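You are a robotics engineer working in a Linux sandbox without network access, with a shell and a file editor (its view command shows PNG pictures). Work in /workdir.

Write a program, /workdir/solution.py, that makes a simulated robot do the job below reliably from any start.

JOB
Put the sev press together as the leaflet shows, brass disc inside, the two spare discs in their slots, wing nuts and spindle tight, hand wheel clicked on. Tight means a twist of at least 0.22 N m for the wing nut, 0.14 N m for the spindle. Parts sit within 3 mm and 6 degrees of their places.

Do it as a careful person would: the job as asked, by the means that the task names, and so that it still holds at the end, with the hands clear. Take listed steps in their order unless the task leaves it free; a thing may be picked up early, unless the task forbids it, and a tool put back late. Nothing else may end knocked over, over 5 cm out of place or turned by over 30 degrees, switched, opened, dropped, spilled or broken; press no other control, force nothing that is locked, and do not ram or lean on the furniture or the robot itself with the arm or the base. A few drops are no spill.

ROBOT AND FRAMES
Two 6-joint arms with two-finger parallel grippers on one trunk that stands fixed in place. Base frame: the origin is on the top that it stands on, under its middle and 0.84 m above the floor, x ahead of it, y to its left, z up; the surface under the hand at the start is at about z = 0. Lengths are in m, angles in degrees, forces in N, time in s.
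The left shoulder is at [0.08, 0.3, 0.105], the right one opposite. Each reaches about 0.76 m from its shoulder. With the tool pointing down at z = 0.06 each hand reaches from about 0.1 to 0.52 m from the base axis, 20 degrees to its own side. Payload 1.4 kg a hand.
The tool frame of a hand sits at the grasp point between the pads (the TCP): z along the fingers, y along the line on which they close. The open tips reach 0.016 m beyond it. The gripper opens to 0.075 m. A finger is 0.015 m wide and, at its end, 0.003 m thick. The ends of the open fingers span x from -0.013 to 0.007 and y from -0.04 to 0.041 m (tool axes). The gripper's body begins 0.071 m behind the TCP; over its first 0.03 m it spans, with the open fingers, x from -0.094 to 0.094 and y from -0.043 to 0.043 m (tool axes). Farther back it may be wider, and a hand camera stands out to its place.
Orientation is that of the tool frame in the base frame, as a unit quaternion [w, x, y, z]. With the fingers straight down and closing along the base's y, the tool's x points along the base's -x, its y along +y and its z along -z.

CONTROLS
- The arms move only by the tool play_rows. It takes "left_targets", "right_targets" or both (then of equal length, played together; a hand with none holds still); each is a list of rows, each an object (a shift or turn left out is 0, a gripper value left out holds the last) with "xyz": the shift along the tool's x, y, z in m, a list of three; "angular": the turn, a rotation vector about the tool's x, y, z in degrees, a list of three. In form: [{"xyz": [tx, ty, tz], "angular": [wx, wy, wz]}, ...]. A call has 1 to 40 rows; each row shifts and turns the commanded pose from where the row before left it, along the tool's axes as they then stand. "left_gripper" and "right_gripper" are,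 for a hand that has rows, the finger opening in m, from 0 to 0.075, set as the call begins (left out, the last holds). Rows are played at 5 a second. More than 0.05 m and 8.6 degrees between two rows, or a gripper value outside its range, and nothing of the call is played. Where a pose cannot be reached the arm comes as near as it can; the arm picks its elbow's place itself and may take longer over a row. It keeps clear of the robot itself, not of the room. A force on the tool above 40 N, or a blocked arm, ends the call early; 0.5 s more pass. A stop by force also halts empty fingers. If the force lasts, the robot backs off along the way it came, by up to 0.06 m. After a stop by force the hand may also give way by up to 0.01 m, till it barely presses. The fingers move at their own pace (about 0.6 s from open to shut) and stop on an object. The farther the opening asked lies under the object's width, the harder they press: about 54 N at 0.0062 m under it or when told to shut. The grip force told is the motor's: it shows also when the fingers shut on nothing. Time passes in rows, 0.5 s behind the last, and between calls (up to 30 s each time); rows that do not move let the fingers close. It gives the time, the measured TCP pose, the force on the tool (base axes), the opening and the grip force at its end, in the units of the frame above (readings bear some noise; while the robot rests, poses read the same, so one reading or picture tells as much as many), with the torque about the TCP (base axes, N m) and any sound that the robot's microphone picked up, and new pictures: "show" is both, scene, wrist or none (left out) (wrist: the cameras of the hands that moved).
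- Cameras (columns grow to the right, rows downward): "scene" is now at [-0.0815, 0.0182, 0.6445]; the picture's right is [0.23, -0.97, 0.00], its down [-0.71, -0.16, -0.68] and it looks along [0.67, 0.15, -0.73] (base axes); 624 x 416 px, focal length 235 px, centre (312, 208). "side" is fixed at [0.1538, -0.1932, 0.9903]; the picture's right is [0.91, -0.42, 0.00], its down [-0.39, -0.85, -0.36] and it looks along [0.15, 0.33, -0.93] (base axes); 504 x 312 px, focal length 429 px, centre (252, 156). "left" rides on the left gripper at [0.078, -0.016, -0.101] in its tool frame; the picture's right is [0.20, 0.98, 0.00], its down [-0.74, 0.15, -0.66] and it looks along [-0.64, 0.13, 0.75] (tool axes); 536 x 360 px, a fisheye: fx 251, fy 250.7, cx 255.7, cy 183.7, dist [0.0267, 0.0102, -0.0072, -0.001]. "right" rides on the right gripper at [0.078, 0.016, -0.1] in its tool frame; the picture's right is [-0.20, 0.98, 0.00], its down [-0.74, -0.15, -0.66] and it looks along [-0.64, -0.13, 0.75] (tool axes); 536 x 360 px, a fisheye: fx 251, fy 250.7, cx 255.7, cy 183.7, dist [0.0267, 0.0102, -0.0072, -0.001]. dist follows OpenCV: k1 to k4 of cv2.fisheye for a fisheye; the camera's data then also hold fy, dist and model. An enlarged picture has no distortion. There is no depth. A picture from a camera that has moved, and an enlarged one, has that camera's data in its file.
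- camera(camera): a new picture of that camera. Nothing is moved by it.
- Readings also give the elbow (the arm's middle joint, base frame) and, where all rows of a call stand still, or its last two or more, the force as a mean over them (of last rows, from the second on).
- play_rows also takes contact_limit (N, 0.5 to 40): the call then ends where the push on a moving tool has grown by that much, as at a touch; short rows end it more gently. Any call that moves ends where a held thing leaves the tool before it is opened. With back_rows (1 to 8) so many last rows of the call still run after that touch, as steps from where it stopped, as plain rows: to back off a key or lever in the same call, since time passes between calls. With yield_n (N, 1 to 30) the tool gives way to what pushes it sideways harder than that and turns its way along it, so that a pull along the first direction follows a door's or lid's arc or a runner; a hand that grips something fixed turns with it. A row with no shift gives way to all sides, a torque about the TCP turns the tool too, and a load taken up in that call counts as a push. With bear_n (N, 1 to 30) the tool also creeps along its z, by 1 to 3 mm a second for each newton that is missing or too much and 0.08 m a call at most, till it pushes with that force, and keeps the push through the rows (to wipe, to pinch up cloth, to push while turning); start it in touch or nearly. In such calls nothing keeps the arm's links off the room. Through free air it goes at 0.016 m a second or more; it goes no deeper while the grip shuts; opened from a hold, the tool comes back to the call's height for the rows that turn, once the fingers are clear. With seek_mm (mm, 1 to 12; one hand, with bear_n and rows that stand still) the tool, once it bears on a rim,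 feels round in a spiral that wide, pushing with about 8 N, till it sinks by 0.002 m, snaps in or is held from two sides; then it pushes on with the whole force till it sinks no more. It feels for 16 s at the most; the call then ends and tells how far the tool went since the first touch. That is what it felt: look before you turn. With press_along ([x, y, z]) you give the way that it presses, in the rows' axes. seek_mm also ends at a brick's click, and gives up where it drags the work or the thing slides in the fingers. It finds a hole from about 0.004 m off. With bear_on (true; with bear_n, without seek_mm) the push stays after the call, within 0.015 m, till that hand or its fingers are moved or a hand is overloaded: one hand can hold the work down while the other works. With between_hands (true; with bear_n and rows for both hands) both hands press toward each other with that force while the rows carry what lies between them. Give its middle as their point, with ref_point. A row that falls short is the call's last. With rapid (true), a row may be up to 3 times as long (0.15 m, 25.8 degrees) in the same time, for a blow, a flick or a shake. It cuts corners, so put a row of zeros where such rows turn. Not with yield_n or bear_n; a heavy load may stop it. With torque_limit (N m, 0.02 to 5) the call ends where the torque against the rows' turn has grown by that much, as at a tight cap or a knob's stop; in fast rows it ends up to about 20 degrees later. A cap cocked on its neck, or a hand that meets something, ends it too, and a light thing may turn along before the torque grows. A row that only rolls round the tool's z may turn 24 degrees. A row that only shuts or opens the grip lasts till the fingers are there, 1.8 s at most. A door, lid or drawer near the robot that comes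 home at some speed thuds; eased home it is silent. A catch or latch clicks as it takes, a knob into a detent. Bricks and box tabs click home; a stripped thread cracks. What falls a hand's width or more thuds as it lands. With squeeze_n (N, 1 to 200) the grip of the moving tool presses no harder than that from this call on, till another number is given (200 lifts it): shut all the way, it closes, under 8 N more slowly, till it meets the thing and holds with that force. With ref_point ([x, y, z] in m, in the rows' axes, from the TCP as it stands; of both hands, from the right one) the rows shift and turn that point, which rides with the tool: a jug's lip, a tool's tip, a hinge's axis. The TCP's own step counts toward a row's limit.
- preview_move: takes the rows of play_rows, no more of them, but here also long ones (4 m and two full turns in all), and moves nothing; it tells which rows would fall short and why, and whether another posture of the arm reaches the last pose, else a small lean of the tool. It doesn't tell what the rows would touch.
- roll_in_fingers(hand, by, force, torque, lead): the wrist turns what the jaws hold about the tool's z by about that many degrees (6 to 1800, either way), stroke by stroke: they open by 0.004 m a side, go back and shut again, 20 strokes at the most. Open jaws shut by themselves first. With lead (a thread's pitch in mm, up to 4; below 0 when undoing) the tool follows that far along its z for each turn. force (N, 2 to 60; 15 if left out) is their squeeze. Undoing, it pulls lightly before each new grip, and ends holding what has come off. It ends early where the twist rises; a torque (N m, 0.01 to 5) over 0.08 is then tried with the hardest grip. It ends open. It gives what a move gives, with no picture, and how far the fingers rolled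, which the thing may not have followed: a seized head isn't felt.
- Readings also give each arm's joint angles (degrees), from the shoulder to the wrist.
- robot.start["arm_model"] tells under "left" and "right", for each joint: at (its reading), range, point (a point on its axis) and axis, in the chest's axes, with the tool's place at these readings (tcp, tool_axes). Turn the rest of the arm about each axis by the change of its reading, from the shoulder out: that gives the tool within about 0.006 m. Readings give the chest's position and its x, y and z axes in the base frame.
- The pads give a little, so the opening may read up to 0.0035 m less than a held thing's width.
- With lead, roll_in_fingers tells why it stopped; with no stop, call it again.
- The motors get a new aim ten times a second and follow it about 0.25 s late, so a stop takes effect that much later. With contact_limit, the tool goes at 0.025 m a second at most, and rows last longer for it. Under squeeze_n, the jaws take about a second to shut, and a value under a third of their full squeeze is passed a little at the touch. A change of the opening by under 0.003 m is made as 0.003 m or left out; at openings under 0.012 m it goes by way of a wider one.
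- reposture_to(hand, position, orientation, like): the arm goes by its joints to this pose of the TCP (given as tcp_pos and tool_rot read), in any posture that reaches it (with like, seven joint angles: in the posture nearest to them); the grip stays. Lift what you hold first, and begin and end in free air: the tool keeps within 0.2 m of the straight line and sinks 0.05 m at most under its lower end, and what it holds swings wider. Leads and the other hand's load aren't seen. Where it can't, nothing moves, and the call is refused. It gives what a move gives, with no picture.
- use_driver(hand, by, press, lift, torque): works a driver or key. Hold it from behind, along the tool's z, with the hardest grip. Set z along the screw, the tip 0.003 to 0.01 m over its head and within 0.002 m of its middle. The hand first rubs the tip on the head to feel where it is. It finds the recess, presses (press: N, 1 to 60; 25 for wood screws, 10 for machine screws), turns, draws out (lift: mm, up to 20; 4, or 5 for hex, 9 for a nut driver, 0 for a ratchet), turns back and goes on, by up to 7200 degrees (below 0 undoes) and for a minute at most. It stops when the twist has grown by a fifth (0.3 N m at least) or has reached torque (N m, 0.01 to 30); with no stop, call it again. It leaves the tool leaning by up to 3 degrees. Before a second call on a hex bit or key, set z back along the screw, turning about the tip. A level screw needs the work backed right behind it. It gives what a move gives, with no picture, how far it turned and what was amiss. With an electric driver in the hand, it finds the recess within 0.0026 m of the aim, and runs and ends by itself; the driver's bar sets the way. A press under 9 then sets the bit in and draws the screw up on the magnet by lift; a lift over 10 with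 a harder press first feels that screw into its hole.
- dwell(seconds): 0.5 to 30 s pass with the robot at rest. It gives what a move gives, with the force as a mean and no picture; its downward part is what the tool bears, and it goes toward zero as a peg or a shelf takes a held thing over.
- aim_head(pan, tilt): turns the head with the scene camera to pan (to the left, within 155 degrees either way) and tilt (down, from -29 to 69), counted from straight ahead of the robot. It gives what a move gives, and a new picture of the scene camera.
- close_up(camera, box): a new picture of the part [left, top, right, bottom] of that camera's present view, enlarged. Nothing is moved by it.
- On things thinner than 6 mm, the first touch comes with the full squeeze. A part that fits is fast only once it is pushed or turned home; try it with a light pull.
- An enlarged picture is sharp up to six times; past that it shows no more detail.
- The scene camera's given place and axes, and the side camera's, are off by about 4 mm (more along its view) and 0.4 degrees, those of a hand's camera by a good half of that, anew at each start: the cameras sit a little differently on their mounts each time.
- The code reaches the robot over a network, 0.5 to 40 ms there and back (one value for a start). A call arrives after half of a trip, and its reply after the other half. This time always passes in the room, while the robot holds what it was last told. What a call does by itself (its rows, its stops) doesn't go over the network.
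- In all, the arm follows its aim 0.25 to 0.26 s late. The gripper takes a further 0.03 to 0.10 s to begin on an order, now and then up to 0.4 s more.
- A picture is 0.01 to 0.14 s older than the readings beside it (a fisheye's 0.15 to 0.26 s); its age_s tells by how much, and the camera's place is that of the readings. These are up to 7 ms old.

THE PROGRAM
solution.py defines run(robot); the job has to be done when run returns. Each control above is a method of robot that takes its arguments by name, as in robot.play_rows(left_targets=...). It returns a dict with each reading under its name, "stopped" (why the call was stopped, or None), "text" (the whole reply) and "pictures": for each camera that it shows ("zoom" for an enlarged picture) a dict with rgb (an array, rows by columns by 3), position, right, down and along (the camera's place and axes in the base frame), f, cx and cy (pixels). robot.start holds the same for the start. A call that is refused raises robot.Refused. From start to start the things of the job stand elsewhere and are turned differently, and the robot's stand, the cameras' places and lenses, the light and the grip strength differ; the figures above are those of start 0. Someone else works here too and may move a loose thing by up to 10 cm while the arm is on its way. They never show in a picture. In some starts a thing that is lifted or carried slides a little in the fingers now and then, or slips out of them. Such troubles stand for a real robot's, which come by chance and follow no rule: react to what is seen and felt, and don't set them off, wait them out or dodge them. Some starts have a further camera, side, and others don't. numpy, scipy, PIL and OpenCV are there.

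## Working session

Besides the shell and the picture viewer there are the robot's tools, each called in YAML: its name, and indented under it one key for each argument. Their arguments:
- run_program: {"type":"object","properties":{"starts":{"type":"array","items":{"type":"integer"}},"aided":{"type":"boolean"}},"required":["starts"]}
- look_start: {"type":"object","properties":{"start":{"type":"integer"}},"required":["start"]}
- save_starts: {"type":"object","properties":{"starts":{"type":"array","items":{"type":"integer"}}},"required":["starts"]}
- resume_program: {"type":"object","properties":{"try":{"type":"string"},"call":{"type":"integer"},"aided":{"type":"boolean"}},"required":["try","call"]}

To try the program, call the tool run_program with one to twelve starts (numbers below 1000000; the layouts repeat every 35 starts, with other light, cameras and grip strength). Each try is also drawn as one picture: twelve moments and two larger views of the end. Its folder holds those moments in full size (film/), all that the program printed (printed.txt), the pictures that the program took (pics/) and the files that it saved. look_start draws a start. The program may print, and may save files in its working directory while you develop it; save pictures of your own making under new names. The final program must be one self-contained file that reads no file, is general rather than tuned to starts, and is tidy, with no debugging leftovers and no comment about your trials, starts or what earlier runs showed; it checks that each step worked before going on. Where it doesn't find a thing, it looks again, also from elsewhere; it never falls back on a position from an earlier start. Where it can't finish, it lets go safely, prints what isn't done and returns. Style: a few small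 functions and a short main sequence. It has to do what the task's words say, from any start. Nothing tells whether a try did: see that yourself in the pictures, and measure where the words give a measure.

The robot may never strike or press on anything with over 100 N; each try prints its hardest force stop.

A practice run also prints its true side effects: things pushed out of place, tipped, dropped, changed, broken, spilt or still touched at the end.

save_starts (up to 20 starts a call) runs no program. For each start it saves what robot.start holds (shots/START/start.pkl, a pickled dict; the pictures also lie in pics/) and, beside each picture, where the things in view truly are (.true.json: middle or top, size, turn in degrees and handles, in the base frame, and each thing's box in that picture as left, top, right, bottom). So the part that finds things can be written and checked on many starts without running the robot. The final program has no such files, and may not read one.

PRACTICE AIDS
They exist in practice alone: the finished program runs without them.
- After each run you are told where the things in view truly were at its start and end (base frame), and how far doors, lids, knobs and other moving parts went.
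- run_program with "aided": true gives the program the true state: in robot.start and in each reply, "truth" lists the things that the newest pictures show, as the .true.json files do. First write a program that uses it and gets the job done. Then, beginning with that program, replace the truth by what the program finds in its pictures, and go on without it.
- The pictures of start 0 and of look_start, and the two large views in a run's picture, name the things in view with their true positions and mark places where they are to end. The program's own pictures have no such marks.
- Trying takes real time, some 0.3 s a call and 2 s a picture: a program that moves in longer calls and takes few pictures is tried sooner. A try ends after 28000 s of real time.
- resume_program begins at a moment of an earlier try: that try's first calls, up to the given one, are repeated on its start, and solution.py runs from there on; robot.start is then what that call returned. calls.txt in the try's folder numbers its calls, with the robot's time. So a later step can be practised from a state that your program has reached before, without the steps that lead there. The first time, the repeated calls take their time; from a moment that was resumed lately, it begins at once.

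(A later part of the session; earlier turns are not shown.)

View /workdir/runs/046_start84/film.png

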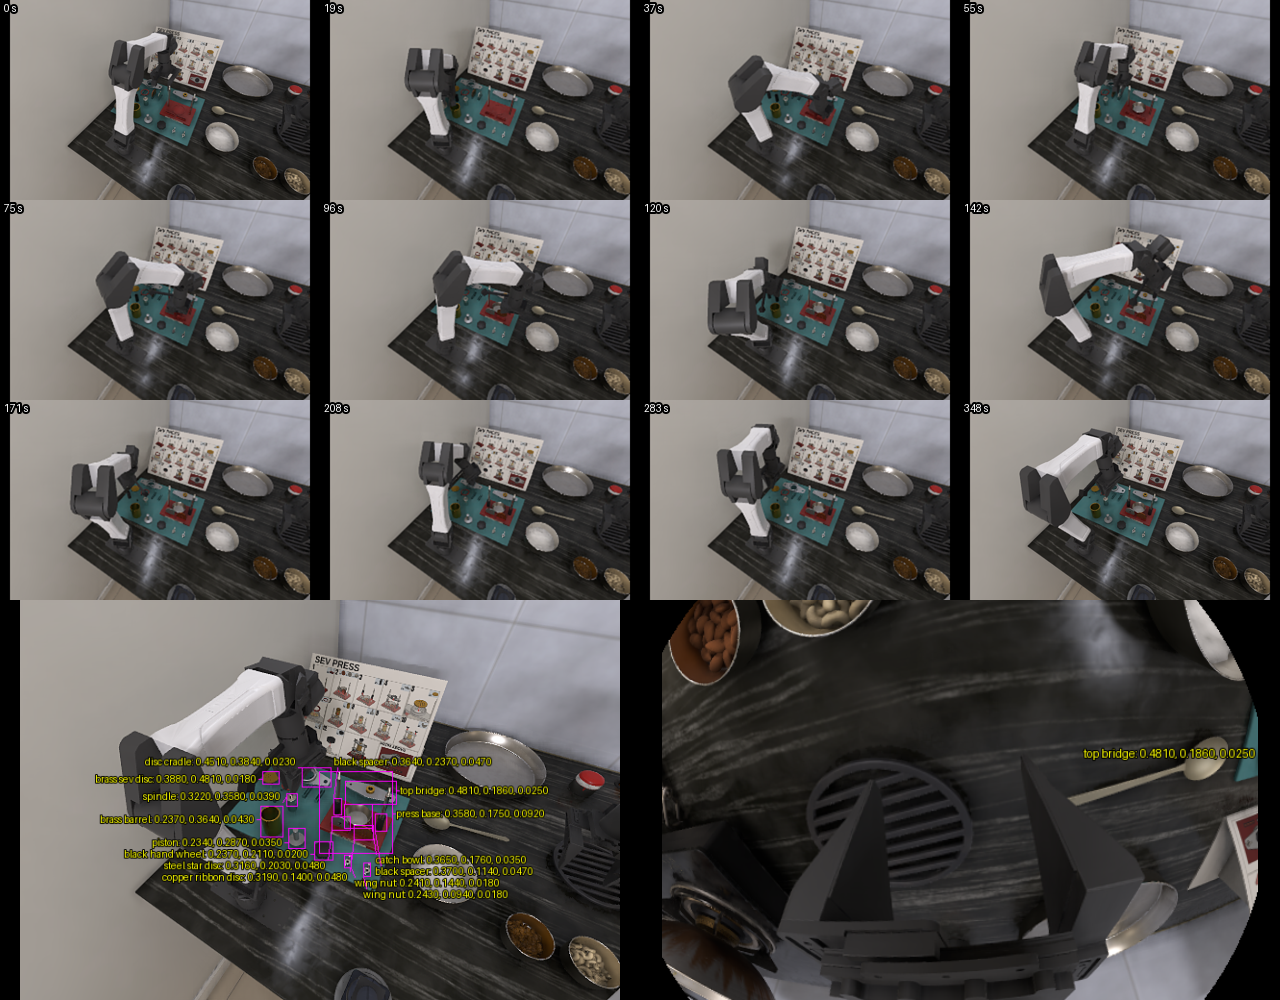

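```bash
cd /workdir && cmp solution.py old/sol_v11.py && wc -l solution.py && ls runs | tail -20 && ls runs/046_start93 runs/046_start93/film && cat runs/046_start93/printed.txt | head -60
```

```text
1651 solution.py
044_start12
044_start13
044_start15
044_start9
045_start16
045_start17
045_start18
045_start19
046_start82
046_start83
046_start84
046_start85
046_start86
046_start87
046_start88
046_start89
046_start90
046_start91
046_start92
046_start93
runs/046_start93:
calls.txt
film
film.png
pics
printed.txt
solution.py

runs/046_start93/film:
00_0s.png
01_36s.png
02_82s.png
03_149s.png
04_211s.png
05_298s.png
06_454s.png
07_634s.png
08_784s.png
09_919s.png
10_1138s.png
11_1267s.png
star disc: the star disc does not sit right
The press is put together.
```

View /workdir/runs/046_start93/film.png

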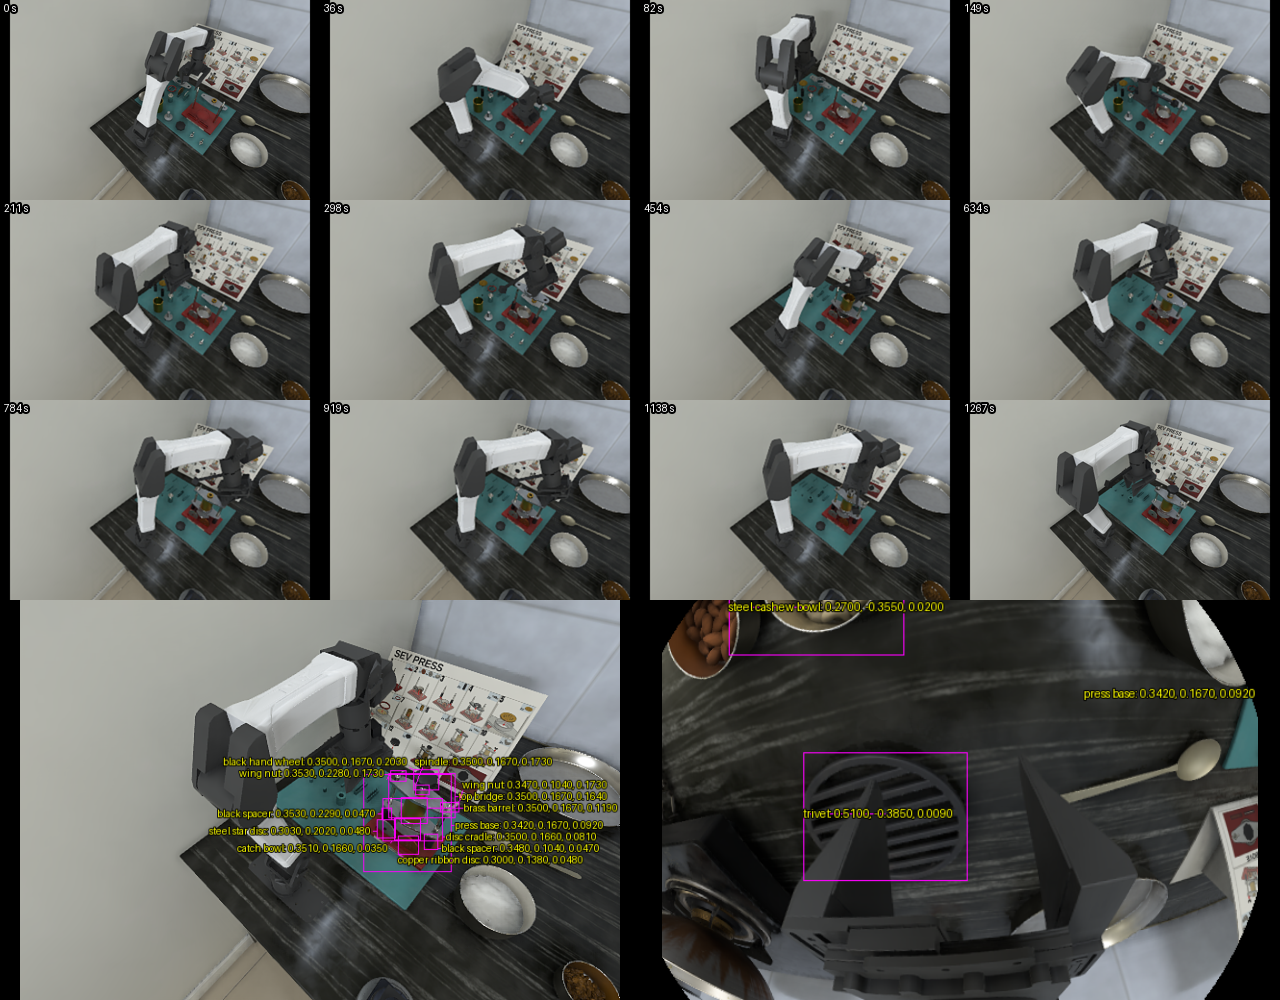

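```bash
cd /workdir && sed -n 60,140p runs/046_start93/calls.txt | cut -c1-200; ls runs/046_start93/pics | head -120
```

```text
60 52.9 s play_rows
61 53.6 s play_rows
62 54.4 s play_rows
63 55.1 s play_rows
64 55.8 s play_rows
65 57.9 s play_rows
66 58.0 s camera
67 58.0 s close_up
68 59.5 s play_rows
69 64.1 s play_rows
70 64.2 s camera
71 64.2 s close_up
72 64.2 s close_up
73 65.3 s play_rows
74 66.0 s play_rows
75 66.7 s play_rows
76 67.5 s play_rows
77 67.5 s camera
78 67.5 s close_up
79 67.6 s close_up
80 68.7 s play_rows
81 69.4 s play_rows
82 71.3 s play_rows
83 72.2 s play_rows
84 73.0 s play_rows
85 74.1 s play_rows
86 75.6 s play_rows
87 75.6 s camera
88 75.6 s close_up
89 79.2 s play_rows
90 79.2 s camera
91 79.4 s camera
92 79.5 s close_up
93 81.6 s play_rows
94 81.6 s camera
95 81.8 s camera
96 81.8 s close_up
97 84.9 s play_rows
98 84.9 s camera
99 85.1 s camera
100 85.1 s close_up
101 87.7 s play_rows
102 87.7 s camera
103 88.9 s play_rows
104 88.9 s camera
105 101.0 s camera
106 101.0 s close_up
107 101.1 s close_up
108 101.1 s close_up
109 101.2 s close_up
110 102.9 s play_rows
111 102.9 s camera
112 107.2 s camera
113 107.3 s close_up
114 107.3 s close_up
115 107.4 s close_up
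116 107.4 s close_up
117 107.5 s close_up
118 110.2 s play_rows
119 110.2 s camera
120 116.1 s camera
121 116.1 s close_up
122 116.2 s close_up
123 116.2 s close_up
124 116.3 s close_up
125 116.3 s close_up
126 140.3 s play_rows
127 140.4 s camera
128 140.4 s close_up
129 141.9 s play_rows
130 141.9 s camera
131 141.9 s close_up
132 142.8 s play_rows
133 143.6 s play_rows
134 144.3 s play_rows
135 145.0 s play_rows
136 145.8 s play_rows
137 146.5 s play_rows
138 147.2 s play_rows
139 149.1 s play_rows
140 149.2 s camera
000_left.json
000_left.png
000_right.json
000_right.png
000_scene.json
000_scene.png
000_side.json
000_side.png
001_left.json
001_left.png
002_zoom.json
002_zoom.png
003_left.json
003_left.png
005_left.json
005_left.png
008_left.json
008_left.png
010_left.json
010_left.png
012_left.json
012_left.png
015_left.json
015_left.png
017_left.json
017_left.png
018_zoom.json
018_zoom.png
020_left.json
020_left.png
021_zoom.json
021_zoom.png
031_left.json
031_left.png
032_zoom.json
032_zoom.png
036_left.json
036_left.png
037_zoom.json
037_zoom.png
038_zoom.json
038_zoom.png
043_left.json
043_left.png
044_zoom.json
044_zoom.png
045_zoom.json
045_zoom.png
056_left.json
056_left.png
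057_zoom.json
057_zoom.png
060_left.json
060_left.png
062_left.json
062_left.png
063_zoom.json
063_zoom.png
065_left.json
065_left.png
066_zoom.json
066_zoom.png
076_left.json
076_left.png
077_zoom.json
077_zoom.png
081_left.json
081_left.png
082_zoom.json
082_zoom.png
083_zoom.json
083_zoom.png
088_left.json
088_left.png
089_zoom.json
089_zoom.png
090_zoom.json
090_zoom.png
1003_left.json
1003_left.png
1004_zoom.json
1004_zoom.png
1007_left.json
1007_left.png
1008_zoom.json
1008_zoom.png
100_left.json
100_left.png
1011_left.json
1011_left.png
1012_zoom.json
1012_zoom.png
1015_left.json
1015_left.png
1016_zoom.json
1016_zoom.png
1019_left.json
1019_left.png
101_zoom.json
101_zoom.png
1020_zoom.json
1020_zoom.png
1023_left.json
1023_left.png
1024_zoom.json
1024_zoom.png
1027_left.json
1027_left.png
1028_zoom.json
1028_zoom.png
1031_left.json
1031_left.png
1032_zoom.json
1032_zoom.png
1036_left.json
1036_left.png
1037_zoom.json
1037_zoom.png
103_left.json
103_left.png
```

```bash
cd /workdir && ls runs/046_start93/pics/*.png | sed 's/.*\///' | sort -n | tr '\n' ' ' | cut -c1-2600; cat mont.py
```

```text
000_left.png 000_right.png 000_scene.png 000_side.png 001_left.png 002_zoom.png 003_left.png 005_left.png 008_left.png 010_left.png 012_left.png 015_left.png 017_left.png 018_zoom.png 020_left.png 021_zoom.png 031_left.png 032_zoom.png 036_left.png 037_zoom.png 038_zoom.png 043_left.png 044_zoom.png 045_zoom.png 056_left.png 057_zoom.png 060_left.png 062_left.png 063_zoom.png 065_left.png 066_zoom.png 076_left.png 077_zoom.png 081_left.png 082_zoom.png 083_zoom.png 088_left.png 089_zoom.png 090_zoom.png 100_left.png 101_zoom.png 103_left.png 104_left.png 105_zoom.png 108_left.png 109_left.png 110_zoom.png 112_left.png 113_left.png 114_zoom.png 117_left.png 119_left.png 120_left.png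 122_zoom.png 123_zoom.png 124_zoom.png 125_zoom.png 127_left.png 128_left.png 130_zoom.png 131_zoom.png 132_zoom.png 133_zoom.png 134_zoom.png 136_left.png 137_left.png 139_zoom.png 140_zoom.png 141_zoom.png 142_zoom.png 143_zoom.png 146_left.png 147_zoom.png 149_left.png 150_zoom.png 160_left.png 161_zoom.png 164_left.png 165_zoom.png 166_zoom.png 172_left.png 173_zoom.png 174_zoom.png 188_left.png 189_zoom.png 191_left.png 194_left.png 195_zoom.png 197_left.png 198_zoom.png 206_left.png 207_zoom.png 211_left.png 212_zoom.png 213_zoom.png 218_left.png 219_zoom.png 220_zoom.png 234_left.png 235_zoom.png 238_left.png 240_left.png 241_zoom.png 243_left.png 244_zoom.png 252_left.png 253_zoom.png 257_left.png 258_zoom.png 259_zoom.png 263_left.png 264_zoom.png 265_zoom.png 276_left.png 277_zoom.png 279_left.png 282_left.png 283_zoom.png 285_left.png 286_zoom.png 291_left.png 292_zoom.png 295_left.png 296_zoom.png 297_zoom.png 304_left.png 305_zoom.png 306_zoom.png 314_left.png 315_zoom.png 318_left.png 320_left.png 321_zoom.png 323_left.png 324_zoom.png 329_left.png 330_zoom.png 333_left.png 334_zoom.png 335_zoom.png 342_left.png 343_zoom.png 344_zoom.png 358_left.png 359_zoom.png 361_left.png 363_left.png 364_zoom.png 366_left.png 367_zoom.png 376_left.png 377_zoom.png 380_left.png 381_zoom.png 382_zoom.png 387_left.png 388_zoom.png 389_zoom.png 402_left.png 403_zoom.png 405_left.png 407_left.png 408_zoom.png 410_left.png 411_zoom.png 419_left.png 420_zoom.png 423_left.png 424_zoom.png 425_zoom.png 429_left.png 430_zoom.png 431_zoom.png 441_left.png 442_zoom.png 445_left.png 447_left.png 448_zoom.png 450_left.png 451_zoom.png 458_left.png 459_zoom.png 462_left.png 463_zoom.png 464_zoom.png 469_left.png 470_zoom.png 471_zoom.png 480_left.png 481_zoom.png 483_left.png 485_left.png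 486_zoom.png 488_left.png 489_zoom.png 494_left.png 495_zoom.png 498_left.png 499_zoom.png 500_zoom.pn
import sys, cv2, numpy as np
def mont(ims, cols, scale=1.0, labels=None):
    h=max(i.shape[0] for i in ims); w=max(i.shape[1] for i in ims)
    rows=(len(ims)+cols-1)//cols
    M=np.zeros((rows*h,cols*w,3),np.uint8)
    for k,i in enumerate(ims):
        r,c=divmod(k,cols); M[r*h:r*h+i.shape[0],c*w:c*w+i.shape[1]]=i
    if scale!=1: M=cv2.resize(M,None,fx=scale,fy=scale,interpolation=cv2.INTER_AREA if scale<1 else cv2.INTER_CUBIC)
    if labels:
        for k,l in enumerate(labels):
            r,c=divmod(k,cols); cv2.putText(M,str(l),(int(c*w*scale)+3,int(r*h*scale)+14),0,0.45,(0,255,255),1)
    return M
if __name__=='__main__':
    out=sys.argv[1]; cols=int(sys.argv[2]); sc=float(sys.argv[3]); fs=sys.argv[4:]
    cv2.imwrite(out,mont([cv2.imread(f) for f in fs],cols,sc,[f.split('/')[-1][:-4] for f in fs]))
```

```bash
cd /workdir && P=runs/046_start93/pics && python mont.py tmp/a.png 4 0.6 $P/018_zoom.png $P/032_zoom.png $P/037_zoom.png $P/045_zoom.png $P/057_zoom.png $P/063_zoom.png $P/066_zoom.png $P/077_zoom.png $P/082_zoom.png $P/089_zoom.png $P/101_zoom.png $P/105_zoom.png $P/110_zoom.png $P/114_zoom.png $P/122_zoom.png $P/130_zoom.png
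```

```text
(no output)
```

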